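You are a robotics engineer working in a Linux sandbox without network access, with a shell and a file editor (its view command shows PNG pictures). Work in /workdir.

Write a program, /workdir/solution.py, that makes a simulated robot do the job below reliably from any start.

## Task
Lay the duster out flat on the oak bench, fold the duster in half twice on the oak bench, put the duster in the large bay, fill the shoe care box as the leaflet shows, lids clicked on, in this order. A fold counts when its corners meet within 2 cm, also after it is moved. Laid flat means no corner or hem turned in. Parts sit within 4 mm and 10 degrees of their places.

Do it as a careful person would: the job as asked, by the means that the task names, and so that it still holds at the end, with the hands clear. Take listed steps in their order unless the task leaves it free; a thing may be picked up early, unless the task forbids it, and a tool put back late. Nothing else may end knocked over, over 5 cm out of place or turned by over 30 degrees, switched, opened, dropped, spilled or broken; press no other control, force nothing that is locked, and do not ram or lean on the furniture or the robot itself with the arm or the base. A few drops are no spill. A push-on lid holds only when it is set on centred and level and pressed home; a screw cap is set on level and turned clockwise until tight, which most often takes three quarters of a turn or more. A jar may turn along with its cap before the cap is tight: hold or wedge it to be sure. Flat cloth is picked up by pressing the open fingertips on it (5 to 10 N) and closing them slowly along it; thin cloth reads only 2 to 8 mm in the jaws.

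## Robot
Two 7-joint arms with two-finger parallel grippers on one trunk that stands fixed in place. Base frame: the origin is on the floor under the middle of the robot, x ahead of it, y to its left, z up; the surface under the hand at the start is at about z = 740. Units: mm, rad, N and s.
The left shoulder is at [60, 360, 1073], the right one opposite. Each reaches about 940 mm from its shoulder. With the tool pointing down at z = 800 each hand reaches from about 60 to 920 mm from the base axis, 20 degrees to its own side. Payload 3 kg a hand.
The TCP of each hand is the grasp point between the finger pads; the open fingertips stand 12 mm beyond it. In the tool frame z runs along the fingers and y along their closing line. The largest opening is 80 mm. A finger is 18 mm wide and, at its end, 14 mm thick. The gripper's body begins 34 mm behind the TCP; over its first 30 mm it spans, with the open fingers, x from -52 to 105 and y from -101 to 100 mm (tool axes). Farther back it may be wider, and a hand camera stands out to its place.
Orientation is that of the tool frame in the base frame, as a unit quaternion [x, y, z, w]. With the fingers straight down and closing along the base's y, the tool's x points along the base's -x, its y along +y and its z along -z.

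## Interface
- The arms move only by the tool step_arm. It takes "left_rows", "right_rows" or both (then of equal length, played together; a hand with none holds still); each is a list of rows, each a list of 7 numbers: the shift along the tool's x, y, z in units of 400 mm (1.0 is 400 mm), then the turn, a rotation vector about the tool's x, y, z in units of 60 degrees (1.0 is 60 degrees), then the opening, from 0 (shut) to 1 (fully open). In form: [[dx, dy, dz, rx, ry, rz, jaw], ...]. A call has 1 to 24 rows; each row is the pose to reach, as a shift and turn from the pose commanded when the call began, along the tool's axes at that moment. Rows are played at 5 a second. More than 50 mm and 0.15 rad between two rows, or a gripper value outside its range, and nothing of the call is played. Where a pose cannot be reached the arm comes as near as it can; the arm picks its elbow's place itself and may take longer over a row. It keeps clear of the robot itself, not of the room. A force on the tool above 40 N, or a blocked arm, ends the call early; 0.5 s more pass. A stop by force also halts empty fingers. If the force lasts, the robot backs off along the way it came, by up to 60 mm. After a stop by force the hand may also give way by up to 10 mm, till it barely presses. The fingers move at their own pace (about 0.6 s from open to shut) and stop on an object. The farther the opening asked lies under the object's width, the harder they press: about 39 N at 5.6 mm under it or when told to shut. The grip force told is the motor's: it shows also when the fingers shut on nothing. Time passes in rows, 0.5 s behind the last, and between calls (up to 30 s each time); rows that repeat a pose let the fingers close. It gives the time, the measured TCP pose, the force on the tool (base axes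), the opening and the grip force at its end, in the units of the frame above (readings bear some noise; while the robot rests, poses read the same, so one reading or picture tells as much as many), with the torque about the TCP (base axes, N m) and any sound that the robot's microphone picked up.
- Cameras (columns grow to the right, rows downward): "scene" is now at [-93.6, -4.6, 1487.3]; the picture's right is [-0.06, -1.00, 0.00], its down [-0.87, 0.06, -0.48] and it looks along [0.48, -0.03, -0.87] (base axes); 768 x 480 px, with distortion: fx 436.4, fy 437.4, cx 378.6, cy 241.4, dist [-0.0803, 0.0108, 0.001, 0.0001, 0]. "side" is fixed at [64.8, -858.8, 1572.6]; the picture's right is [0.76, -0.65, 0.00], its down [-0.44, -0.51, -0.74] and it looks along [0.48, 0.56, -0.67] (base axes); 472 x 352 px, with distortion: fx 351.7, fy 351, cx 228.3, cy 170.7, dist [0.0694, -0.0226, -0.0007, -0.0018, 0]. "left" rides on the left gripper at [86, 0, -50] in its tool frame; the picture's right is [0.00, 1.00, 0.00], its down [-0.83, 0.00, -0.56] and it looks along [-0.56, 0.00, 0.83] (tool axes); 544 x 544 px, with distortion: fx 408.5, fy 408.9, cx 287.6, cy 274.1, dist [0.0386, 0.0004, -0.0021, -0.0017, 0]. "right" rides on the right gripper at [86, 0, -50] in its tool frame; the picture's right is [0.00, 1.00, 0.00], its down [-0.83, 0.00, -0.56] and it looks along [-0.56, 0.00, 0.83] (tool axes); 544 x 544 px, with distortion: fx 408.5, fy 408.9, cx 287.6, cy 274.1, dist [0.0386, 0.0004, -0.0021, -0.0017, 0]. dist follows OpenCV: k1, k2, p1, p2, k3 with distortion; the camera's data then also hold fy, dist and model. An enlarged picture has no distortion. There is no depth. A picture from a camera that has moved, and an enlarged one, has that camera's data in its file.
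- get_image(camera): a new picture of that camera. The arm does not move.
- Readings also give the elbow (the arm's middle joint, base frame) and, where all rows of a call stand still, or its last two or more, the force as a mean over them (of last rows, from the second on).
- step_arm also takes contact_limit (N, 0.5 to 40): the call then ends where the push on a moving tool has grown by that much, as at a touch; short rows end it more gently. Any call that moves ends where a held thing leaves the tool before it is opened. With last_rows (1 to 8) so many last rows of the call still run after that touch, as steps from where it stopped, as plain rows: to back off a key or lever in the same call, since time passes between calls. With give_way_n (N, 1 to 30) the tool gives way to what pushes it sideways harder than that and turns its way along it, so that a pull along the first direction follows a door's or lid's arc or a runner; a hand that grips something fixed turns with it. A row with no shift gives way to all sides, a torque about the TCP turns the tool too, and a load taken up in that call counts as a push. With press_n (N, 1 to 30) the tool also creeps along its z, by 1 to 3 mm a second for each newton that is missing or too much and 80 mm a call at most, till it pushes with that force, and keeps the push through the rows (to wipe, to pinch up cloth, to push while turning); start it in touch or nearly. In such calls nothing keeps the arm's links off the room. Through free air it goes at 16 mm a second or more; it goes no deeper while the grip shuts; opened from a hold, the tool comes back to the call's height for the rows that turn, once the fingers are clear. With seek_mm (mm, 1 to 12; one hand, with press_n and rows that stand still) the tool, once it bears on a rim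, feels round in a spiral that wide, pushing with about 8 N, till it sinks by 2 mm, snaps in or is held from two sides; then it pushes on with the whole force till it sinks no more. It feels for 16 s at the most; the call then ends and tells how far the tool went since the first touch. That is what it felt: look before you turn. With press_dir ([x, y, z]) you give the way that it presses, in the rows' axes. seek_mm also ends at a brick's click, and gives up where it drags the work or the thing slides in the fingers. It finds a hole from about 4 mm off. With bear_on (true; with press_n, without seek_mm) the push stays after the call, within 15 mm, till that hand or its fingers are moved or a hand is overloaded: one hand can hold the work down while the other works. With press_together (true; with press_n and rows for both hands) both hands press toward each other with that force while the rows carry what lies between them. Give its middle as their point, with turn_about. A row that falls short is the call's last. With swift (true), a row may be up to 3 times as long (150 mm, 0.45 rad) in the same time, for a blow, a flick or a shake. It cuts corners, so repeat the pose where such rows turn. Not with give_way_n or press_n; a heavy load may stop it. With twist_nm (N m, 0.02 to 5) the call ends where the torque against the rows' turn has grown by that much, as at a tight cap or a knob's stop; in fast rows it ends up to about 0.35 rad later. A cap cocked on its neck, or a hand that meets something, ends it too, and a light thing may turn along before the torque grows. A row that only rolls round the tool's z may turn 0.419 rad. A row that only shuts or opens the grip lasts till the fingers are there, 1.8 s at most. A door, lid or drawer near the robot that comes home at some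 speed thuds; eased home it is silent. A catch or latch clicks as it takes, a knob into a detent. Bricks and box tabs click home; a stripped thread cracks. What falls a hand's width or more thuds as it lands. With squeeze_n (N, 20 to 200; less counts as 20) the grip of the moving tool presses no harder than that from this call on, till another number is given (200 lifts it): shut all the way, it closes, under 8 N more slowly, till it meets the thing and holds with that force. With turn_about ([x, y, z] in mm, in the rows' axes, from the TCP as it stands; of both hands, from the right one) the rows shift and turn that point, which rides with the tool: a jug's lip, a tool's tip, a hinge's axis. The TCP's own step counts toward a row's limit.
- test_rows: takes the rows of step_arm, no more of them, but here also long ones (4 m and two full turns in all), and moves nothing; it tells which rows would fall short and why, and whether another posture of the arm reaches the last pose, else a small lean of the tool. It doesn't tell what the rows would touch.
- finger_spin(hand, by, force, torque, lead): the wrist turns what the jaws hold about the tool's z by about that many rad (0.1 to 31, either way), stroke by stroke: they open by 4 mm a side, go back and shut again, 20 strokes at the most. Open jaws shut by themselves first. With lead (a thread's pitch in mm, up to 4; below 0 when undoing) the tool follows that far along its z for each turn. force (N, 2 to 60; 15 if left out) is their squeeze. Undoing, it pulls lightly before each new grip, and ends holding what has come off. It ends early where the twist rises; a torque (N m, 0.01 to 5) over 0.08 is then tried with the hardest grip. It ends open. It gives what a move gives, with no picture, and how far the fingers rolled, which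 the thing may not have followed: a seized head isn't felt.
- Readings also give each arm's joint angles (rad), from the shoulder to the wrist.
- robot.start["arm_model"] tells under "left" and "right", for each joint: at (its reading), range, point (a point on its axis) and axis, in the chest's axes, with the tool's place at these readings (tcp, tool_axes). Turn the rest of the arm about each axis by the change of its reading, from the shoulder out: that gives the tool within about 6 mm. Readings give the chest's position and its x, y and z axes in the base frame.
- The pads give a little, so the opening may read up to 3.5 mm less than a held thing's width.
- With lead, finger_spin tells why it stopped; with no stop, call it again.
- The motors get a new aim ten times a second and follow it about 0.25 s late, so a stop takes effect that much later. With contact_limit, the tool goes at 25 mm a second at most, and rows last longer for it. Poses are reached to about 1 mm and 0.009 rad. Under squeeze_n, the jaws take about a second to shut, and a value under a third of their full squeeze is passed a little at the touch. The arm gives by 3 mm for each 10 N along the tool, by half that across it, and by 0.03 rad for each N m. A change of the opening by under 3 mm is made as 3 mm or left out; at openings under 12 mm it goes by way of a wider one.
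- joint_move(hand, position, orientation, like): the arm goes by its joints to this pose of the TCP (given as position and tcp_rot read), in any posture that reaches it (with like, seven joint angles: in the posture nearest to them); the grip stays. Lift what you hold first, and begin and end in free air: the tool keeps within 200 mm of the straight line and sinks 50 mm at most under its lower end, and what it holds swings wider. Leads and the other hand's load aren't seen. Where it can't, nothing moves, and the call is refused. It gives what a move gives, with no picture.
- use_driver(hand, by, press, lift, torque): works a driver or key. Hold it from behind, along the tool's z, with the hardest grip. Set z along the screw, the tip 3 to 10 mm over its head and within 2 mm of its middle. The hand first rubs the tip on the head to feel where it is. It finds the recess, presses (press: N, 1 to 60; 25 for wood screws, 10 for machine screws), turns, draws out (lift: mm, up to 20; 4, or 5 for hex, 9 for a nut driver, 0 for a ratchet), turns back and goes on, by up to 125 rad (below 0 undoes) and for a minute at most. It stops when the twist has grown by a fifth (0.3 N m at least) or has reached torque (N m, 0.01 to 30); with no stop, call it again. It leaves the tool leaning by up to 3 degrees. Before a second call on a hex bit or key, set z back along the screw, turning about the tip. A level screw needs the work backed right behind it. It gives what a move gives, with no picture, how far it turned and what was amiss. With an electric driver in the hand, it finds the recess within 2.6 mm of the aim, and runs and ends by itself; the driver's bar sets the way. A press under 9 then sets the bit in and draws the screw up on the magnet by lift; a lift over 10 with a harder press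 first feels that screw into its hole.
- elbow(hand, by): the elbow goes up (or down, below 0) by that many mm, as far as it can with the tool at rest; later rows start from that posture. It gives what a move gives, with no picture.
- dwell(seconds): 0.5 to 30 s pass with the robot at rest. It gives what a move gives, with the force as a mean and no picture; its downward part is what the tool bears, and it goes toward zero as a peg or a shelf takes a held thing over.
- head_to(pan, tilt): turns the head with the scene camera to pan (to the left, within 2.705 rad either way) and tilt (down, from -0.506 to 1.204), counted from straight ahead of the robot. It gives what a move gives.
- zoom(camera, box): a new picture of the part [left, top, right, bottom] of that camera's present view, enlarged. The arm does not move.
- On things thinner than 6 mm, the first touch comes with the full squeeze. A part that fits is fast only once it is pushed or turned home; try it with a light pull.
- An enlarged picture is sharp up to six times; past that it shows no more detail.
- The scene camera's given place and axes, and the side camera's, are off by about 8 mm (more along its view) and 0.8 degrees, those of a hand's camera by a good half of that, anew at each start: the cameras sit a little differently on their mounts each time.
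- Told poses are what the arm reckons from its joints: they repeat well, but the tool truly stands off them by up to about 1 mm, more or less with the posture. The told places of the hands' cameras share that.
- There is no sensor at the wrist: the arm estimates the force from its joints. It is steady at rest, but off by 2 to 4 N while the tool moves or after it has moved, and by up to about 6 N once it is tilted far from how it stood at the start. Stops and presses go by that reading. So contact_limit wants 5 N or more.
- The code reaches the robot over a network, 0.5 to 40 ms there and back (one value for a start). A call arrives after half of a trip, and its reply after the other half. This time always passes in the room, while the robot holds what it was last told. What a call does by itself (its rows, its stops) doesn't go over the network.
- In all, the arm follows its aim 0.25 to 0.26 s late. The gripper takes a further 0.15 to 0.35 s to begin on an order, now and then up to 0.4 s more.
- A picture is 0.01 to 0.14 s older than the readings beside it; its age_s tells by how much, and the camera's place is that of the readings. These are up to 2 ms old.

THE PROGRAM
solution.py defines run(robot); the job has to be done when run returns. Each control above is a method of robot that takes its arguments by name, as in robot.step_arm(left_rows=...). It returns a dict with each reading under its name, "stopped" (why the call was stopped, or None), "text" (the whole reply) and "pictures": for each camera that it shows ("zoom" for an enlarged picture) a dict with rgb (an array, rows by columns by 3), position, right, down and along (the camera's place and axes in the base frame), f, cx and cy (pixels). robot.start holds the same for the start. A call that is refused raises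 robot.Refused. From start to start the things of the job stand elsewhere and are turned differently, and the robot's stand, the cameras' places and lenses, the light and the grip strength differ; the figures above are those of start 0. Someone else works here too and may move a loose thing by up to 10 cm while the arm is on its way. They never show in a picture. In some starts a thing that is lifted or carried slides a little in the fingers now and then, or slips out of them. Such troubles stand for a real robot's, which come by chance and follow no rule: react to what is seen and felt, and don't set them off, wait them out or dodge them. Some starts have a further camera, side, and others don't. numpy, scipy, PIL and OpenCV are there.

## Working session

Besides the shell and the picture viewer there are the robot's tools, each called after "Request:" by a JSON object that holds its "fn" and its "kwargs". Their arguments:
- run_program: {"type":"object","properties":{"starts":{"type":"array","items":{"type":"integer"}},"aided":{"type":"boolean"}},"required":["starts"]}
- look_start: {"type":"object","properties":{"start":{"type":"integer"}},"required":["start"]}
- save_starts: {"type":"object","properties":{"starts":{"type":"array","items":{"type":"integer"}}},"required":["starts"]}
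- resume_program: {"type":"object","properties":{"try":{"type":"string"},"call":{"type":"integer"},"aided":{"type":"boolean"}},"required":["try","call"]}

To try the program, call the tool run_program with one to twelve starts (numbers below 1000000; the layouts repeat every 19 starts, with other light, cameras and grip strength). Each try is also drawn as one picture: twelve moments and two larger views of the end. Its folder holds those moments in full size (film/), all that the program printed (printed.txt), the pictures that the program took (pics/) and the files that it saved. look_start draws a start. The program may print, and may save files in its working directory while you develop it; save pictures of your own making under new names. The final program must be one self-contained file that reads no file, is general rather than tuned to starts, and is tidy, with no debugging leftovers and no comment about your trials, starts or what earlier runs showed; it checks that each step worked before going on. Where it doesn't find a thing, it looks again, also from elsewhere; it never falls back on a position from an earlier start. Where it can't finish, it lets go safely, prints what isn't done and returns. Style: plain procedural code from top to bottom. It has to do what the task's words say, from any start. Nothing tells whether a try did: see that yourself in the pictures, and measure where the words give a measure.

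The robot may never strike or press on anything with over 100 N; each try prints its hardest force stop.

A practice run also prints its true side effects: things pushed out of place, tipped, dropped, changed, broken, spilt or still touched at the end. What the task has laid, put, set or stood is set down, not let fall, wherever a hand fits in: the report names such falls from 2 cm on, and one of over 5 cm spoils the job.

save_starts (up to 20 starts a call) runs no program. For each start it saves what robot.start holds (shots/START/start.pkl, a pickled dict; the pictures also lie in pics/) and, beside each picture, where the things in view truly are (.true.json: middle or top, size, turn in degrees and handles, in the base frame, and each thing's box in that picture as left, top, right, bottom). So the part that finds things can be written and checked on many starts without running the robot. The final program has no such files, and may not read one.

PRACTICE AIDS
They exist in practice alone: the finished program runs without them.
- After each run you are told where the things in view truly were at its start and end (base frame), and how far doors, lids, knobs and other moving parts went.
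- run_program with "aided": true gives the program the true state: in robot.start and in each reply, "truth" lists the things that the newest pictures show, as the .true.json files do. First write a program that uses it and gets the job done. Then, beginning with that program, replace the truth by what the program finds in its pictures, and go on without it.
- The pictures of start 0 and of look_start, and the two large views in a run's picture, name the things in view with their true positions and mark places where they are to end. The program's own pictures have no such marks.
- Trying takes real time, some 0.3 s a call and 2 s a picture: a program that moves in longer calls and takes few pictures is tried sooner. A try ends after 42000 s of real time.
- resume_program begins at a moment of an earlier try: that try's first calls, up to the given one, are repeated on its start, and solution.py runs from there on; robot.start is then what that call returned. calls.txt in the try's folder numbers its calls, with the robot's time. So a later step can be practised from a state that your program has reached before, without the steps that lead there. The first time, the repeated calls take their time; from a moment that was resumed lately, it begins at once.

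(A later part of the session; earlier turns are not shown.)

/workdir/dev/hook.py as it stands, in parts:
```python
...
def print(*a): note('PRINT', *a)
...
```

```bash
cd /workdir && cp solution.py dev/clean_088.py && rm -rf dev/src_088 && cp -r src dev/src_088; diff dev/clean_087.py solution.py
```

```text
228a229,235
> def overhead(hand, centre):
>     """A hand's picture from high above a patch of the bench."""
>     way, back = bearing(centre[:3] - SHOULDER[hand]), np.clip(apart(centre, SHOULDER[hand]) - 620, 0, 210)
>     travel({hand: [(at(centre[:3] - back * unit(way), BENCH + 330), facing(way, back / 7 - 25), None)]})
>     return picture(hand)
> 
> 
236,238c243
<     way, back = bearing(centre[:3] - SHOULDER[hand]), np.clip(apart(centre, SHOULDER[hand]) - 620, 0, 210)
<     travel({hand: [(at(centre[:3] - back * unit(way), BENCH + 330), facing(way, back / 7 - 25), None)]})
<     pic = picture(hand)
---
>     pic = overhead(hand, centre)
382a388
> STEM = 13  # what a dauber's stem reads in the jaws
789a796
> TWO_LAYERS = 2.6  # the most that two layers of it read in the jaws
951a959,968
> def loose_corner(pic, box):
>     """The outermost of the duster's four corners in the bay, in the box's own frame; else None."""
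>     points = plane(-152, 24, -97, 98, 11, 1)
>     tint = tones_at(pic, placed(points.reshape(-1, 3), box).reshape(points.shape))[..., 1:].sum(-1)
>     tint = ndimage.gaussian_filter(tint, 1)
>     cloth, floor = np.median(tint[60:-60, 60:-60]), np.median(np.r_[tint[:6].ravel(), tint[:, -6:].ravel()])
>     points = points[largest_patch(ndimage.binary_opening(tint > (cloth + floor) / 2, np.ones((7, 7))))]
>     return points[(points @ [-0.35, 1, 0]).argmax()] if 17000 < len(points) < 28000 else None
> 
> 
1271c1288
<     if take_by_fold(packet, [(20, 18.5)], least=2.6):
---
>     if take_by_fold(packet, [(20, 18.5)], least=TWO_LAYERS):
1322c1339
<     Each try gives how far inside the crest that finger stands, and the hand's height. The outer layer alone reads 2 mm.
---
>     Each try gives how far inside the crest that finger stands, and the hand's height.
1362a1380,1415
> def slide_in_bay(box, start, end, jaw):
>     """Presses the fingertips on the duster at a place in the box's own frame and slides them to another."""
>     (p, q), turn = placed([start, end], box), facing(box[3] + 90, 4)
>     travel({'right': [(at(p, BENCH + 130), turn, jaw)]})
>     move('right', at(p, BENCH + 54), step=25)
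>     move('right', at(p, BENCH + 26), step=5, contact_limit=9)
>     if position('right')[2] < BENCH + 32:
>         stay(['right'], 5, press_n=6)
>         play({'right': [(at(p + (q - p) * min(t, 1), position('right')[2]), turn, jaw) for t in np.arange(8) / 5]}, press_n=6)
>     go({'right': [(position('right') + 50 * UP, None, None), (position('right') + 130 * UP, None, 30)]}, step=20)
> 
> 
> def tuck_in():
>     """Slides the duster's fold up to the bay's wall and pushes the corners of its inner layers back under the top one.
> 
>     They trail out when the duster is drawn by its outer layer alone. Tells whether they are back and have stayed there.
>     """
>     tucked = False
>     try:
>         slide_in_bay(now.box, BAY, BAY - [0, 22, 0], 60)
>         for pushes_left in (2, 1, 0):
>             pic = overhead('right', placed(BAY, now.box)[0])
>             box, _ = fit(pic, BAY_WALLS, now.box, (4, 4, 0, 1))
>             corner = loose_corner(pic, box)
>             tucked = corner is not None and corner[1] < 60
>             if tucked:
>                 break
>             if corner is not None and pushes_left:
>                 x = max(corner[0] + 11, -128)
>                 slide_in_bay(box, [x, min(corner[1] - 1, 87), 0], [x - 3, 54, 0], 0)
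>     except Stuck as trouble:
>         print('Going on:', trouble)
>     park('right')
>     return tucked
> 
> 
1364c1417
<     """Puts the folded duster in the large bay."""
---
>     """Puts the folded duster in the large bay; tells whether all its layers were held on the way."""
1367a1421
>             all_layers = opening('right') > TWO_LAYERS
1371c1425
<                 return
---
>                 return all_layers
1452c1506,1507
<     return now.jaw[hand] == 0 and abs(opening(hand) - PARTS[kind].width) < 3.5
---
>     widths = [PARTS[kind].width] + [STEM] * (kind == 'fallen dauber')
>     return now.jaw[hand] == 0 and any(abs(opening(hand) - width) < 3.5 for width in widths)
1541a1597,1604
> def take_stem(hand, name):
>     """Grasps a dauber that has fallen into the box by its stem, just above the wall on which that rests."""
>     pose, jaw = now.parts[name], PARTS[name[0]].jaw
>     p = at(pose[:3] - 55 * unit(pose[3]), BENCH + 44.5)
>     hover(hand, p, leaned(hand, p, facing(wrap(pose[3], heading_of(hand), 180))), jaw)
>     return grasp(hand, name[0], pose, p, jaw)
> 
> 
1546a1610,1611
>     if offset is None and floor_at(now.parts[name]) > TRAY_FLOOR:
>         offset = take_stem(hand, name)
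1730c1795
<         stow_duster(packet)
---
>         left_to_do += [] if stow_duster(packet) or tuck_in() else ["tucking in the duster's corners"]
```

Request:
{"fn": "run_program", "kwargs": {"starts": [3022,3025,3028,3029,3031,3033,3034,3035,3037,3039,3040,3045], "aided": false}}

```text
start 3022: the program ran to its end; ended at 722 s after 463 calls; force stops 0; side effects: none; picture: runs/088_start3022/film.png
truly, at the start (base frame, mm): duster middle [539.0, -138.0, 758.0], its own corners [[604.0, -227.0, 757.0], [549.0, -174.0, 741.0], [464.0, -121.0, 741.0], [502.0, -236.0, 746.0]], 27% lying open; oak bench top [745.0, -162.0, 740.0], turned -90.0 degrees; large bay top [546.0, -499.0, 748.0], turned -82.0 degrees; shoe care box middle [608.0, -490.0, 758.0], turned -82.0 degrees; polish tin middle [563.0, 116.0, 755.0], turned -91.0 degrees; polish tin middle [564.0, 266.0, 755.0], turned -91.0 degrees; polish tin middle [564.0, 191.0, 755.0], turned -91.0 degrees; polish dauber middle [779.0, 209.0, 790.0], turned -91.0 degrees; polish dauber middle [779.0, 269.0, 790.0], turned -91.0 degrees; shining brush middle [721.0, 149.0, 763.0], turned -91.0 degrees; polish lid middle [649.0, 190.0, 750.0], turned -91.0 degrees; polish lid middle [648.0, 115.0, 750.0], turned -91.0 degrees; polish lid middle [649.0, 265.0, 750.0], turned -91.0 degrees; polish tray middle [664.0, 190.0, 756.0], turned -91.0 degrees; shoe care leaflet middle [884.0, -172.0, 873.0], turned -92.0 degrees
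truly, at the end (base frame, mm): duster middle [550.0, -501.0, 752.0], its own corners [[472.0, -441.0, 751.0], [476.0, -441.0, 749.0], [475.0, -441.0, 753.0], [478.0, -438.0, 753.0]], 26% lying open; oak bench top [745.0, -162.0, 740.0], turned -90.0 degrees; large bay top [549.0, -500.0, 748.0], turned -82.0 degrees; shoe care box middle [611.0, -492.0, 758.0], turned -82.0 degrees; polish tin middle [674.0, -417.0, 758.0], turned -68.0 degrees; polish tin middle [682.0, -481.0, 758.0], turned -73.0 degrees; polish tin middle [691.0, -546.0, 758.0], turned -72.0 degrees; polish dauber middle [733.0, -391.0, 793.0], turned -90.0 degrees; polish dauber middle [756.0, -555.0, 793.0], turned -90.0 degrees; shining brush middle [744.0, -472.0, 766.0], turned -81.0 degrees; polish lid middle [674.0, -417.0, 767.0], turned -73.0 degrees; polish lid middle [682.0, -481.0, 767.0], turned -71.0 degrees; polish lid middle [691.0, -546.0, 767.0], turned -72.0 degrees; polish tray middle [664.0, 189.0, 756.0], turned -91.0 degrees
All done.

start 3025: the program ran to its end; ended at 690 s after 457 calls; force stops 0; side effects: none; picture: runs/088_start3025/film.png
truly, at the start (base frame, mm): duster middle [489.0, 12.0, 758.0], its own corners [[554.0, -77.0, 757.0], [499.0, -24.0, 741.0], [414.0, 29.0, 741.0], [452.0, -86.0, 746.0]], 27% lying open; oak bench top [695.0, -12.0, 740.0], turned -90.0 degrees; large bay top [537.0, -342.0, 748.0], turned -97.0 degrees; shoe care box middle [599.0, -350.0, 758.0], turned -97.0 degrees; polish tin middle [510.0, 244.0, 755.0], turned -90.0 degrees; polish tin middle [510.0, 394.0, 755.0], turned -90.0 degrees; polish tin middle [510.0, 319.0, 755.0], turned -90.0 degrees; polish dauber middle [725.0, 339.0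, 790.0], turned -90.0 degrees; polish dauber middle [725.0, 399.0, 790.0], turned -90.0 degrees; shining brush middle [668.0, 279.0, 763.0], turned -90.0 degrees; polish lid middle [595.0, 319.0, 750.0], turned -90.0 degrees; polish lid middle [595.0, 244.0, 750.0], turned -90.0 degrees; polish lid middle [595.0, 394.0, 750.0], turned -90.0 degrees; polish tray middle [610.0, 319.0, 756.0], turned -90.0 degrees; shoe care leaflet middle [825.0, -12.0, 873.0], turned -90.0 degrees
truly, at the end (base frame, mm): duster middle [541.0, -347.0, 752.0], its own corners [[481.0, -270.0, 751.0], [483.0, -270.0, 749.0], [485.0, -269.0, 755.0], [485.0, -269.0, 753.0]], 26% lying open; oak bench top [695.0, -12.0, 740.0], turned -90.0 degrees; large bay top [537.0, -342.0, 748.0], turned -97.0 degrees; shoe care box middle [599.0, -350.0, 758.0], turned -97.0 degrees; polish tin middle [679.0, -294.0, 758.0], turned -84.0 degrees; polish tin middle [670.0, -359.0, 758.0], turned -86.0 degrees; polish tin middle [664.0, -425.0, 758.0], turned -84.0 degrees; polish dauber middle [742.0, -284.0, 793.0], turned -80.0 degrees; polish dauber middle [721.0, -449.0, 793.0], turned -91.0 degrees; shining brush middle [733.0, -366.0, 766.0], turned -96.0 degrees; polish lid middle [679.0, -294.0, 767.0], turned -86.0 degrees; polish lid middle [670.0, -359.0, 767.0], turned -85.0 degrees; polish lid middle [664.0, -425.0, 767.0], turned -85.0 degrees; polish tray middle [610.0, 319.0, 756.0], turned -90.0 degrees
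All done.

start 3028: the program ran to its end; ended at 735 s after 485 calls; force stops 1, the hardest at 40 N; side effects: none; picture: runs/088_start3028/film.png
truly, at the start (base frame, mm): duster middle [439.0, -38.0, 758.0], its own corners [[504.0, -127.0, 757.0], [449.0, -74.0, 741.0], [364.0, -21.0, 741.0], [402.0, -136.0, 746.0]], 27% lying open; oak bench top [645.0, -62.0, 740.0], turned -90.0 degrees; large bay top [466.0, -317.0, 748.0], turned -117.0 degrees; shoe care box middle [522.0, -345.0, 758.0], turned -117.0 degrees; polish tin middle [493.0, 231.0, 755.0], turned -91.0 degrees; polish tin middle [494.0, 381.0, 755.0], turned -91.0 degrees; polish tin middle [493.0, 306.0, 755.0], turned -91.0 degrees; polish dauber middle [709.0, 324.0, 790.0], turned -91.0 degrees; polish dauber middle [709.0, 384.0, 790.0], turned -91.0 degrees; shining brush middle [651.0, 264.0, 763.0], turned -91.0 degrees; polish lid middle [578.0, 305.0, 750.0], turned -91.0 degrees; polish lid middle [578.0, 230.0, 750.0], turned -91.0 degrees; polish lid middle [579.0, 380.0, 750.0], turned -91.0 degrees; polish tray middle [593.0, 305.0, 756.0], turned -91.0 degrees; shoe care leaflet middle [781.0, -58.0, 873.0], turned -90.0 degrees
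truly, at the end (base frame, mm): duster middle [464.0, -319.0, 754.0], its own corners [[447.0, -229.0, 752.0], [448.0, -226.0, 749.0], [415.0, -243.0, 768.0], [440.0, -224.0, 752.0]], 27% lying open; oak bench top [645.0, -62.0, 740.0], turned -90.0 degrees; large bay top [467.0, -317.0, 748.0], turned -117.0 degrees; shoe care box middle [522.0, -345.0, 758.0], turned -117.0 degrees; polish tin middle [617.0, -320.0, 758.0], turned -106.0 degrees; polish tin middle [588.0, -378.0, 758.0], turned -108.0 degrees; polish tin middle [558.0, -436.0, 758.0], turned -107.0 degrees; polish dauber middle [679.0, -333.0, 793.0], turned -80.0 degrees; polish dauber middle [604.0, -480.0, 793.0], turned -90.0 degrees; shining brush middle [643.0, -406.0, 766.0], turned -116.0 degrees; polish lid middle [617.0, -320.0, 767.0], turned -107.0 degrees; polish lid middle [588.0, -378.0, 767.0], turned -107.0 degrees; polish lid middle [558.0, -436.0, 767.0], turned -159.0 degrees; polish tray middle [593.0, 305.0, 756.0], turned -91.0 degrees; yellow t-shirt middle [742.0, 549.0, 772.0], its own corners (two of the hem, then the upper outer ends) [[821.0, 553.0, 741.0], [749.0, 545.0, 741.0], [693.0, 648.0, 741.0], [796.0, 472.0, 741.0]], the middle of its top edge [658.0, 572.0, 745.0], 20% lying open
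Not done: tucking in the duster's corners

start 3029: the program ran to its end; ended at 728 s after 488 calls; force stops 0; side effects: none; picture: runs/088_start3029/film.png
truly, at the start (base frame, mm): duster middle [439.0, -38.0, 758.0], its own corners [[504.0, -127.0, 757.0], [449.0, -74.0, 741.0], [364.0, -21.0, 741.0], [402.0, -136.0, 746.0]], 27% lying open; oak bench top [645.0, -62.0, 740.0], turned -90.0 degrees; large bay top [444.0, -378.0, 748.0], turned -102.0 degrees; shoe care box middle [505.0, -391.0, 758.0], turned -102.0 degrees; polish tin middle [467.0, 229.0, 755.0], turned -94.0 degrees; polish tin middle [478.0, 378.0, 755.0], turned -94.0 degrees; polish tin middle [473.0, 304.0, 755.0], turned -94.0 degrees; polish dauber middle [689.0, 307.0, 790.0], turned -94.0 degrees; polish dauber middle [693.0, 367.0, 790.0], turned -94.0 degrees; shining brush middle [627.0, 252.0, 763.0], turned -94.0 degrees; polish lid middle [558.0, 297.0, 750.0], turned -94.0 degrees; polish lid middle [552.0, 222.0, 750.0], turned -94.0 degrees; polish lid middle [563.0, 372.0, 750.0], turned -94.0 degrees; polish tray middle [573.0, 296.0, 756.0], turned -94.0 degrees; shoe care leaflet middle [775.0, -62.0, 873.0], turned -90.0 degrees
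truly, at the end (base frame, mm): duster middle [447.0, -382.0, 752.0], its own corners [[395.0, -299.0, 750.0], [398.0, -298.0, 749.0], [395.0, -297.0, 752.0], [398.0, -298.0, 752.0]], 26% lying open; oak bench top [645.0, -62.0, 740.0], turned -90.0 degrees; large bay top [444.0, -378.0, 748.0], turned -102.0 degrees; shoe care box middle [506.0, -391.0, 758.0], turned -102.0 degrees; polish tin middle [590.0, -340.0, 758.0], turned -95.0 degrees; polish tin middle [577.0, -405.0, 758.0], turned -95.0 degrees; polish tin middle [562.0, -469.0, 758.0], turned -95.0 degrees; polish dauber middle [654.0, -338.0, 793.0], turned -99.0 degrees; polish dauber middle [620.0, -499.0, 793.0], turned -94.0 degrees; shining brush middle [638.0, -417.0, 766.0], turned -101.0 degrees; polish lid middle [590.0, -340.0, 767.0], turned -96.0 degrees; polish lid middle [577.0, -405.0, 767.0], turned -95.0 degrees; polish lid middle [562.0, -469.0, 767.0], turned -95.0 degrees; polish tray middle [573.0, 296.0, 756.0], turned -94.0 degrees; yellow t-shirt middle [742.0, 549.0, 772.0], its own corners (two of the hem, then the upper outer ends) [[821.0, 553.0, 741.0], [749.0, 545.0, 741.0], [693.0, 648.0, 741.0], [796.0, 472.0, 741.0]], the middle of its top edge [658.0, 572.0, 745.0], 20% lying open
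All done.

start 3031: the program ran to its end; ended at 540 s after 351 calls; force stops 0; side effects: none; picture: runs/088_start3031/film.png
truly, at the start (base frame, mm): duster middle [489.0, 62.0, 758.0], its own corners [[554.0, -27.0, 757.0], [499.0, 26.0, 741.0], [414.0, 79.0, 741.0], [452.0, -36.0, 746.0]], 27% lying open; oak bench top [695.0, 38.0, 740.0], turned -90.0 degrees; large bay top [557.0, -281.0, 748.0], turned -112.0 degrees; shoe care box middle [615.0, -304.0, 758.0], turned -112.0 degrees; polish tin middle [539.0, 320.0, 755.0], turned -92.0 degrees; polish tin middle [545.0, 470.0, 755.0], turned -92.0 degrees; polish tin middle [542.0, 395.0, 755.0], turned -92.0 degrees; polish dauber middle [758.0, 407.0, 790.0], turned -92.0 degrees; polish dauber middle [760.0, 467.0, 790.0], turned -92.0 degrees; shining brush middle [699.0, 349.0, 763.0], turned -92.0 degrees; polish lid middle [627.0, 392.0, 750.0], turned -92.0 degrees; polish lid middle [624.0, 317.0, 750.0], turned -92.0 degrees; polish lid middle [630.0, 467.0, 750.0], turned -92.0 degrees; polish tray middle [642.0, 391.0, 756.0], turned -92.0 degrees; shoe care leaflet middle [825.0, 38.0, 873.0], turned -90.0 degrees
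truly, at the end (base frame, mm): duster middle [610.0, 229.0, 759.0], its own corners [[634.0, 270.0, 741.0], [606.0, 299.0, 756.0], [594.0, 309.0, 766.0], [619.0, 234.0, 741.0]], 20% lying open; oak bench top [695.0, 38.0, 740.0], turned -90.0 degrees; large bay top [557.0, -281.0, 748.0], turned -112.0 degrees; shoe care box middle [615.0, -304.0, 758.0], turned -112.0 degrees; polish tin middle [539.0, 320.0, 755.0], turned -92.0 degrees; polish tin middle [545.0, 470.0, 755.0], turned -92.0 degrees; polish tin middle [542.0, 395.0, 755.0], turned -92.0 degrees; polish dauber middle [758.0, 407.0, 790.0], turned -92.0 degrees; polish dauber middle [760.0, 467.0, 790.0], turned -92.0 degrees; shining brush middle [709.0, 355.0, 763.0], turned -85.0 degrees; polish lid middle [627.0, 392.0, 750.0], turned -92.0 degrees; polish lid middle [624.0, 317.0, 750.0], turned -92.0 degrees; polish lid middle [630.0, 467.0, 750.0], turned -92.0 degrees; polish tray middle [642.0, 391.0, 756.0], turned -92.0 degrees
Trying again: the duster does not lie folded in four
Trying again: the right hand does not get where it should
Trying again: the right hand does not get where it should
Trying again: the right hand does not get where it should
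Trying again: the right hand does not get where it should
Stopped: the duster does not lie flat
Not done: folding it, putting it in the bay, the black tin, the brown tin, the cream tin, the black lid, the brown lid, the cream lid, the brown brush, the cream dauber, the black dauber

start 3033: the program ran to its end; ended at 797 s after 524 calls; force stops 0; side effects: none; picture: runs/088_start3033/film.png
truly, at the start (base frame, mm): duster middle [439.0, -138.0, 758.0], its own corners [[504.0, -227.0, 757.0], [449.0, -174.0, 741.0], [364.0, -121.0, 741.0], [402.0, -236.0, 746.0]], 27% lying open; oak bench top [645.0, -162.0, 740.0], turned -90.0 degrees; large bay top [458.0, -450.0, 748.0], turned -115.0 degrees; shoe care box middle [515.0, -475.0, 758.0], turned -115.0 degrees; polish tin middle [458.0, 122.0, 755.0], turned -94.0 degrees; polish tin middle [469.0, 272.0, 755.0], turned -94.0 degrees; polish tin middle [464.0, 197.0, 755.0], turned -94.0 degrees; polish dauber middle [680.0, 201.0, 790.0], turned -94.0 degrees; polish dauber middle [684.0, 261.0, 790.0], turned -94.0 degrees; shining brush middle [618.0, 145.0, 763.0], turned -94.0 degrees; polish lid middle [549.0, 190.0, 750.0], turned -94.0 degrees; polish lid middle [543.0, 116.0, 750.0], turned -94.0 degrees; polish lid middle [554.0, 265.0, 750.0], turned -94.0 degrees; polish tray middle [563.0, 189.0, 756.0], turned -94.0 degrees; shoe care leaflet middle [788.0, -174.0, 873.0], turned -92.0 degrees
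truly, at the end (base frame, mm): duster middle [458.0, -453.0, 753.0], its own corners [[420.0, -362.0, 749.0], [447.0, -375.0, 749.0], [425.0, -362.0, 753.0], [427.0, -361.0, 751.0]], 27% lying open; oak bench top [645.0, -162.0, 740.0], turned -90.0 degrees; large bay top [458.0, -449.0, 748.0], turned -115.0 degrees; shoe care box middle [515.0, -475.0, 758.0], turned -115.0 degrees; polish tin middle [609.0, -445.0, 758.0], turned -106.0 degrees; polish tin middle [580.0, -504.0, 758.0], turned -107.0 degrees; polish tin middle [553.0, -566.0, 758.0], turned -106.0 degrees; polish dauber middle [671.0, -455.0, 793.0], turned -80.0 degrees; polish dauber middle [603.0, -607.0, 793.0], turned 118.0 degrees; shining brush middle [637.0, -531.0, 766.0], turned -115.0 degrees; polish lid middle [609.0, -445.0, 767.0], turned -107.0 degrees; polish lid middle [580.0, -504.0, 767.0], turned -106.0 degrees; polish lid middle [553.0, -566.0, 767.0], turned -106.0 degrees; yellow t-shirt middle [742.0, 449.0, 772.0], its own corners (two of the hem, then the upper outer ends) [[821.0, 453.0, 741.0], [749.0, 445.0, 741.0], [693.0, 548.0, 741.0], [797.0, 372.0, 741.0]], the middle of its top edge [658.0, 472.0, 745.0], 20% lying open; polish tray middle [564.0, 189.0, 756.0], turned -94.0 degrees; shoe care leaflet middle [788.0, -174.0, 873.0], turned -92.0 degrees
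Trying again: the right hand does not get where it should
All done.

start 3034: the program ran to its end; ended at 704 s after 451 calls; force stops 0; side effects: none; picture: runs/088_start3034/film.png
truly, at the start (base frame, mm): duster middle [489.0, -38.0, 758.0], its own corners [[554.0, -127.0, 757.0], [499.0, -74.0, 741.0], [414.0, -21.0, 741.0], [452.0, -136.0, 746.0]], 27% lying open; oak bench top [695.0, -62.0, 740.0], turned -90.0 degrees; large bay top [545.0, -414.0, 748.0], turned -86.0 degrees; shoe care box middle [607.0, -409.0, 758.0], turned -86.0 degrees; polish tin middle [508.0, 211.0, 755.0], turned -93.0 degrees; polish tin middle [515.0, 360.0, 755.0], turned -93.0 degrees; polish tin middle [511.0, 285.0, 755.0], turned -93.0 degrees; polish dauber middle [727.0, 296.0, 790.0], turned -93.0 degrees; polish dauber middle [730.0, 356.0, 790.0], turned -93.0 degrees; shining brush middle [667.0, 238.0, 763.0], turned -93.0 degrees; polish lid middle [596.0, 282.0, 750.0], turned -93.0 degrees; polish lid middle [593.0, 207.0, 750.0], turned -93.0 degrees; polish lid middle [600.0, 357.0, 750.0], turned -93.0 degrees; polish tray middle [611.0, 281.0, 756.0], turned -93.0 degrees; shoe care leaflet middle [825.0, -62.0, 873.0], turned -90.0 degrees
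truly, at the end (base frame, mm): duster middle [549.0, -419.0, 752.0], its own corners [[475.0, -354.0, 751.0], [481.0, -353.0, 749.0], [468.0, -366.0, 752.0], [473.0, -355.0, 752.0]], 27% lying open; oak bench top [695.0, -62.0, 740.0], turned -90.0 degrees; large bay top [546.0, -417.0, 748.0], turned -86.0 degrees; shoe care box middle [609.0, -412.0, 758.0], turned -86.0 degrees; polish tin middle [677.0, -341.0, 758.0], turned -78.0 degrees; polish tin middle [680.0, -407.0, 758.0], turned -77.0 degrees; polish tin middle [686.0, -472.0, 758.0], turned -77.0 degrees; polish dauber middle [737.0, -320.0, 793.0], turned -83.0 degrees; polish dauber middle [749.0, -486.0, 793.0], turned -83.0 degrees; shining brush middle [744.0, -402.0, 766.0], turned -86.0 degrees; polish lid middle [677.0, -341.0, 767.0], turned -79.0 degrees; polish lid middle [680.0, -407.0, 767.0], turned -82.0 degrees; polish lid middle [686.0, -472.0, 767.0], turned -83.0 degrees; polish tray middle [611.0, 281.0, 756.0], turned -93.0 degrees; yellow t-shirt middle [792.0, 549.0, 772.0], its own corners (two of the hem, then the upper outer ends) [[871.0, 553.0, 741.0], [799.0, 545.0, 741.0], [743.0, 647.0, 741.0], [847.0, 472.0, 741.0]], the middle of its top edge [708.0, 571.0, 745.0], 20% lying open
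All done.

start 3035: the program ran to its end; ended at 739 s after 485 calls; force stops 0; side effects: none; picture: runs/088_start3035/film.png
truly, at the start (base frame, mm): duster middle [439.0, -38.0, 758.0], its own corners [[504.0, -127.0, 757.0], [449.0, -74.0, 741.0], [364.0, -21.0, 741.0], [402.0, -136.0, 746.0]], 27% lying open; oak bench top [645.0, -62.0, 740.0], turned -90.0 degrees; large bay top [498.0, -388.0, 748.0], turned -91.0 degrees; shoe care box middle [560.0, -389.0, 758.0], turned -91.0 degrees; polish tin middle [480.0, 231.0, 755.0], turned -94.0 degrees; polish tin middle [490.0, 381.0, 755.0], turned -94.0 degrees; polish tin middle [485.0, 306.0, 755.0], turned -94.0 degrees; polish dauber middle [701.0, 311.0, 790.0], turned -94.0 degrees; polish dauber middle [705.0, 371.0, 790.0], turned -94.0 degrees; shining brush middle [640.0, 255.0, 763.0], turned -94.0 degrees; polish lid middle [570.0, 300.0, 750.0], turned -94.0 degrees; polish lid middle [565.0, 225.0, 750.0], turned -94.0 degrees; polish lid middle [575.0, 375.0, 750.0], turned -94.0 degrees; polish tray middle [585.0, 299.0, 756.0], turned -94.0 degrees; shoe care leaflet middle [775.0, -62.0, 873.0], turned -90.0 degrees
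truly, at the end (base frame, mm): duster middle [497.0, -397.0, 753.0], its own corners [[426.0, -319.0, 749.0], [447.0, -315.0, 750.0], [419.0, -348.0, 750.0], [424.0, -333.0, 750.0]], 26% lying open; oak bench top [645.0, -62.0, 740.0], turned -90.0 degrees; large bay top [498.0, -388.0, 748.0], turned -91.0 degrees; shoe care box middle [561.0, -390.0, 758.0], turned -91.0 degrees; polish tin middle [635.0, -324.0, 758.0], turned -86.0 degrees; polish tin middle [632.0, -390.0, 758.0], turned -84.0 degrees; polish tin middle [632.0, -458.0, 758.0], turned -84.0 degrees; polish dauber middle [697.0, -310.0, 793.0], turned -94.0 degrees; polish dauber middle [693.0, -476.0, 793.0], turned -93.0 degrees; shining brush middle [695.0, -392.0, 766.0], turned -91.0 degrees; polish lid middle [635.0, -324.0, 767.0], turned -85.0 degrees; polish lid middle [632.0, -390.0, 767.0], turned -85.0 degrees; polish lid middle [632.0, -458.0, 767.0], turned -85.0 degrees; polish tray middle [585.0, 299.0, 756.0], turned -94.0 degrees; yellow t-shirt middle [742.0, 549.0, 772.0], its own corners (two of the hem, then the upper outer ends) [[821.0, 553.0, 741.0], [749.0, 545.0, 741.0], [693.0, 648.0, 741.0], [796.0, 472.0, 741.0]], the middle of its top edge [658.0, 572.0, 745.0], 20% lying open
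Not done: tucking in the duster's corners

start 3037: the program ran to its end; ended at 833 s after 560 calls; force stops 0; side effects: none; picture: runs/088_start3037/film.png
truly, at the start (base frame, mm): duster middle [439.0, -38.0, 758.0], its own corners [[504.0, -127.0, 757.0], [449.0, -74.0, 741.0], [364.0, -21.0, 741.0], [402.0, -136.0, 746.0]], 27% lying open; oak bench top [645.0, -62.0, 740.0], turned -90.0 degrees; large bay top [457.0, -363.0, 748.0], turned -97.0 degrees; shoe care box middle [519.0, -371.0, 758.0], turned -97.0 degrees; polish tin middle [469.0, 218.0, 755.0], turned -94.0 degrees; polish tin middle [480.0, 368.0, 755.0], turned -94.0 degrees; polish tin middle [474.0, 293.0, 755.0], turned -94.0 degrees; polish dauber middle [690.0, 297.0, 790.0], turned -94.0 degrees; polish dauber middle [695.0, 357.0, 790.0], turned -94.0 degrees; shining brush middle [629.0, 241.0, 763.0], turned -94.0 degrees; polish lid middle [559.0, 287.0, 750.0], turned -94.0 degrees; polish lid middle [554.0, 212.0, 750.0], turned -94.0 degrees; polish lid middle [565.0, 361.0, 750.0], turned -94.0 degrees; shoe care leaflet middle [775.0, -62.0, 873.0], turned -90.0 degrees; polish tray middle [574.0, 285.0, 756.0], turned -94.0 degrees
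truly, at the end (base frame, mm): duster middle [459.0, -367.0, 752.0], its own corners [[400.0, -288.0, 765.0], [414.0, -283.0, 752.0], [399.0, -286.0, 751.0], [400.0, -287.0, 749.0]], 26% lying open; oak bench top [645.0, -62.0, 740.0], turned -90.0 degrees; large bay top [457.0, -365.0, 748.0], turned -97.0 degrees; shoe care box middle [519.0, -372.0, 758.0], turned -97.0 degrees; polish tin middle [600.0, -316.0, 758.0], turned -69.0 degrees; polish tin middle [591.0, -381.0, 758.0], turned -91.0 degrees; polish tin middle [584.0, -446.0, 758.0], turned -91.0 degrees; polish dauber middle [664.0, -308.0, 793.0], turned -94.0 degrees; polish dauber middle [641.0, -472.0, 793.0], turned -90.0 degrees; shining brush middle [653.0, -389.0, 766.0], turned -97.0 degrees; polish lid middle [600.0, -316.0, 767.0], turned -91.0 degrees; polish lid middle [591.0, -381.0, 767.0], turned -91.0 degrees; polish lid middle [584.0, -446.0, 767.0], turned -90.0 degrees; polish tray middle [574.0, 286.0, 756.0], turned -94.0 degrees; yellow t-shirt middle [742.0, 549.0, 772.0], its own corners (two of the hem, then the upper outer ends) [[821.0, 553.0, 741.0], [749.0, 545.0, 741.0], [693.0, 648.0, 741.0], [796.0, 472.0, 741.0]], the middle of its top edge [658.0, 572.0, 745.0], 20% lying open
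All done.

start 3039: the program ran to its end; ended at 739 s after 499 calls; force stops 0; side effects: none; picture: runs/088_start3039/film.png
truly, at the start (base frame, mm): duster middle [489.0, 62.0, 758.0], its own corners [[554.0, -27.0, 757.0], [499.0, 26.0, 741.0], [414.0, 79.0, 741.0], [452.0, -36.0, 746.0]], 27% lying open; oak bench top [695.0, 38.0, 740.0], turned -90.0 degrees; large bay top [502.0, -258.0, 748.0], turned -100.0 degrees; shoe care box middle [563.0, -269.0, 758.0], turned -100.0 degrees; polish tin middle [516.0, 358.0, 755.0], turned -99.0 degrees; polish tin middle [541.0, 506.0, 755.0], turned -99.0 degrees; polish tin middle [529.0, 432.0, 755.0], turned -99.0 degrees; polish dauber middle [744.0, 416.0, 790.0], turned -99.0 degrees; polish dauber middle [754.0, 475.0, 790.0], turned -99.0 degrees; shining brush middle [678.0, 366.0, 763.0], turned -99.0 degrees; polish lid middle [613.0, 418.0, 750.0], turned -99.0 degrees; polish lid middle [600.0, 344.0, 750.0], turned -99.0 degrees; polish lid middle [625.0, 492.0, 750.0], turned -99.0 degrees; polish tray middle [627.0, 415.0, 756.0], turned -99.0 degrees; shoe care leaflet middle [825.0, 38.0, 873.0], turned -90.0 degrees
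truly, at the end (base frame, mm): duster middle [502.0, -261.0, 752.0], its own corners [[442.0, -183.0, 750.0], [445.0, -183.0, 749.0], [446.0, -181.0, 754.0], [448.0, -181.0, 752.0]], 26% lying open; oak bench top [695.0, 38.0, 740.0], turned -90.0 degrees; large bay top [500.0, -258.0, 748.0], turned -100.0 degrees; shoe care box middle [562.0, -268.0, 758.0], turned -100.0 degrees; polish tin middle [645.0, -215.0, 758.0], turned -97.0 degrees; polish tin middle [633.0, -280.0, 758.0], turned -98.0 degrees; polish tin middle [623.0, -345.0, 758.0], turned -100.0 degrees; polish dauber middle [709.0, -208.0, 793.0], turned 8.0 degrees; polish dauber middle [681.0, -372.0, 793.0], turned -99.0 degrees; shining brush middle [695.0, -291.0, 766.0], turned -99.0 degrees; polish lid middle [645.0, -215.0, 767.0], turned -98.0 degrees; polish lid middle [633.0, -280.0, 767.0], turned -98.0 degrees; polish lid middle [623.0, -345.0, 767.0], turned -97.0 degrees; polish tray middle [629.0, 408.0, 756.0], turned -101.0 degrees
All done.

start 3040: the program ran to its end; ended at 854 s after 575 calls; force stops 1, the hardest at 40 N; side effects: none; picture: runs/088_start3040/film.png
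truly, at the start (base frame, mm): duster middle [439.0, -38.0, 758.0], its own corners [[504.0, -127.0, 757.0], [449.0, -74.0, 741.0], [364.0, -21.0, 741.0], [402.0, -136.0, 746.0]], 27% lying open; oak bench top [645.0, -62.0, 740.0], turned -90.0 degrees; large bay top [488.0, -406.0, 748.0], turned -96.0 degrees; shoe care box middle [550.0, -413.0, 758.0], turned -96.0 degrees; polish tin middle [471.0, 247.0, 755.0], turned -94.0 degrees; polish tin middle [482.0, 397.0, 755.0], turned -94.0 degrees; polish tin middle [476.0, 322.0, 755.0], turned -94.0 degrees; polish dauber middle [692.0, 326.0, 790.0], turned -94.0 degrees; polish dauber middle [697.0, 386.0, 790.0], turned -94.0 degrees; shining brush middle [631.0, 270.0, 763.0], turned -94.0 degrees; polish lid middle [561.0, 315.0, 750.0], turned -94.0 degrees; polish lid middle [556.0, 241.0, 750.0], turned -94.0 degrees; polish lid middle [567.0, 390.0, 750.0], turned -94.0 degrees; polish tray middle [576.0, 314.0, 756.0], turned -94.0 degrees; shoe care leaflet middle [775.0, -62.0, 873.0], turned -90.0 degrees; yellow t-shirt middle [742.0, 549.0, 772.0], its own corners (two of the hem, then the upper outer ends) [[821.0, 553.0, 741.0], [749.0, 545.0, 741.0], [693.0, 647.0, 741.0], [797.0, 472.0, 741.0]], the middle of its top edge [658.0, 571.0, 745.0], 20% lying open
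truly, at the end (base frame, mm): duster middle [492.0, -409.0, 752.0], its own corners [[433.0, -329.0, 750.0], [438.0, -330.0, 749.0], [433.0, -329.0, 753.0], [436.0, -329.0, 752.0]], 26% lying open; oak bench top [645.0, -62.0, 740.0], turned -90.0 degrees; large bay top [488.0, -409.0, 748.0], turned -96.0 degrees; shoe care box middle [550.0, -416.0, 758.0], turned -96.0 degrees; polish tin middle [629.0, -359.0, 758.0], turned -97.0 degrees; polish tin middle [622.0, -424.0, 758.0], turned -95.0 degrees; polish tin middle [614.0, -489.0, 758.0], turned -93.0 degrees; polish dauber middle [691.0, -349.0, 793.0], turned -79.0 degrees; polish dauber middle [674.0, -513.0, 793.0], turned -94.0 degrees; shining brush middle [682.0, -430.0, 766.0], turned -97.0 degrees; polish lid middle [629.0, -359.0, 767.0], turned -91.0 degrees; polish lid middle [622.0, -424.0, 767.0], turned -91.0 degrees; polish lid middle [614.0, -489.0, 767.0], turned -64.0 degrees; polish tray middle [576.0, 314.0, 756.0], turned -94.0 degrees; yellow t-shirt middle [742.0, 549.0, 772.0], its own corners (two of the hem, then the upper outer ends) [[821.0, 553.0, 741.0], [749.0, 545.0, 741.0], [693.0, 647.0, 741.0], [797.0, 472.0, 741.0]], the middle of its top edge [658.0, 571.0, 745.0], 20% lying open
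All done.

start 3045: the program ran to its end; ended at 814 s after 530 calls; force stops 0; side effects: none; picture: runs/088_start3045/film.png
truly, at the start (base frame, mm): duster middle [489.0, 62.0, 758.0], its own corners [[554.0, -27.0, 757.0], [499.0, 26.0, 741.0], [414.0, 79.0, 741.0], [452.0, -36.0, 746.0]], 27% lying open; oak bench top [695.0, 38.0, 740.0], turned -90.0 degrees; large bay top [540.0, -304.0, 748.0], turned -97.0 degrees; shoe care box middle [602.0, -312.0, 758.0], turned -97.0 degrees; polish tin middle [507.0, 316.0, 755.0], turned -95.0 degrees; polish tin middle [520.0, 466.0, 755.0], turned -95.0 degrees; polish tin middle [513.0, 391.0, 755.0], turned -95.0 degrees; polish dauber middle [729.0, 392.0, 790.0], turned -95.0 degrees; polish dauber middle [735.0, 452.0, 790.0], turned -95.0 degrees; shining brush middle [667.0, 337.0, 763.0], turned -95.0 degrees; polish lid middle [598.0, 383.0, 750.0], turned -95.0 degrees; polish lid middle [592.0, 309.0, 750.0], turned -95.0 degrees; polish lid middle [605.0, 458.0, 750.0], turned -95.0 degrees; polish tray middle [613.0, 382.0, 756.0], turned -95.0 degrees; shoe care leaflet middle [825.0, 38.0, 873.0], turned -90.0 degrees
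truly, at the end (base frame, mm): duster middle [538.0, -309.0, 753.0], its own corners [[495.0, -218.0, 753.0], [485.0, -224.0, 749.0], [477.0, -246.0, 761.0], [500.0, -225.0, 754.0]], 27% lying open; oak bench top [695.0, 38.0, 740.0], turned -90.0 degrees; large bay top [541.0, -307.0, 748.0], turned -99.0 degrees; shoe care box middle [602.0, -317.0, 758.0], turned -99.0 degrees; polish tin middle [684.0, -263.0, 758.0], turned -94.0 degrees; polish tin middle [673.0, -328.0, 758.0], turned -95.0 degrees; polish tin middle [664.0, -393.0, 758.0], turned -91.0 degrees; polish dauber middle [747.0, -256.0, 793.0], turned 24.0 degrees; polish dauber middle [721.0, -421.0, 793.0], turned -93.0 degrees; shining brush middle [734.0, -337.0, 766.0], turned -99.0 degrees; polish lid middle [684.0, -263.0, 767.0], turned -95.0 degrees; polish lid middle [673.0, -328.0, 767.0], turned -95.0 degrees; polish lid middle [664.0, -393.0, 767.0], turned -95.0 degrees; polish tray middle [614.0, 379.0, 756.0], turned -96.0 degrees
Not done: tucking in the duster's corners
```

```bash
cd /workdir && ls runs | tail -15
```

```text
087_start2027
087_start2029
087_start2031
088_start3022
088_start3025
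088_start3028
088_start3029
088_start3031
088_start3033
088_start3034
088_start3035
088_start3037
088_start3039
088_start3040
088_start3045
```

```bash
cd /workdir && ls -ld --time-style=full-iso runs/088_start* | awk '{print $7,$9}'; ls runs/088_start3022; cat > tmp/s88.py <<'E'
import numpy as np, itertools
C={3022:[[472,-441,751],[476,-441,749],[475,-441,753],[478,-438,753]],
3025:[[481,-270,751],[483,-270,749],[485,-269,755],[485,-269,753]],
3028:[[447,-229,752],[448,-226,749],[415,-243,768],[440,-224,752]],
3029:[[395,-299,750],[398,-298,749],[395,-297,752],[398,-298,752]],
3033:[[420,-362,749],[447,-375,749],[425,-362,753],[427,-361,751]],
3034:[[475,-354,751],[481,-353,749],[468,-366,752],[473,-355,752]],
3035:[[426,-319,749],[447,-315,750],[419,-348,750],[424,-333,750]],
3037:[[400,-288,765],[414,-283,752],[399,-286,751],[400,-287,749]],
3039:[[442,-183,750],[445,-183,749],[446,-181,754],[448,-181,752]],
3040:[[433,-329,750],[438,-330,749],[433,-329,753],[436,-329,752]],
3045:[[495,-218,753],[485,-224,749],[477,-246,761],[500,-225,754]]}
for k,c in C.items():
    c=np.array(c,float); print(k, round(max(np.linalg.norm(a-b) for a,b in itertools.combinations(c,2)),1))
E
python3 tmp/s88.py; cat tmp/up.py
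```

```text
15:36:26.636868815 runs/088_start3022
15:31:47.388881356 runs/088_start3025
15:37:21.608866346 runs/088_start3028
15:37:25.104866189 runs/088_start3029
15:42:24.300852753 runs/088_start3031
15:42:36.512852204 runs/088_start3033
15:35:16.700871956 runs/088_start3034
15:38:52.284862274 runs/088_start3035
15:52:54.904824433 runs/088_start3037
15:37:55.596864820 runs/088_start3039
15:50:04.212832099 runs/088_start3040
15:42:43.040851911 runs/088_start3045
calls.txt
film
film.png
pics
printed.txt
solution.py
3022 7.0
3025 6.4
3028 41.7
3029 4.4
3033 30.0
3034 18.6
3035 43.3
3037 19.7
3039 6.6
3040 6.5
3045 34.2
"""rectified views of an unaided run's pictures: up.py px cols RUN_start:name,name ..."""
import sys, json, glob, numpy as np, cv2
px, cols = int(sys.argv[1]), int(sys.argv[2]); tiles = []
for spec in sys.argv[3:]:
    run, names = spec.split(':'); r, s = run.split('_')
    for n in names.split(','):
        f = glob.glob('/workdir/runs/%s_start%s/pics/%03d_*.png' % (r, s, int(n)))[0]
        im = cv2.imread(f); h, w = im.shape[:2]
        if w > h: im = im[:, (w - h) // 2:(w + h) // 2]
        im = cv2.resize(im, (px, px), interpolation=cv2.INTER_AREA)
        cv2.putText(im, '%s %s' % (s, f.split('/')[-1][:-4]), (3, 14), 0, 0.5, (255, 0, 0), 2); tiles.append(im)
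while len(tiles) % cols: tiles.append(np.zeros_like(tiles[0]))
cv2.imwrite('/workdir/tmp/m.png', np.vstack([np.hstack(tiles[i:i + cols]) for i in range(0, len(tiles), cols)]))
```

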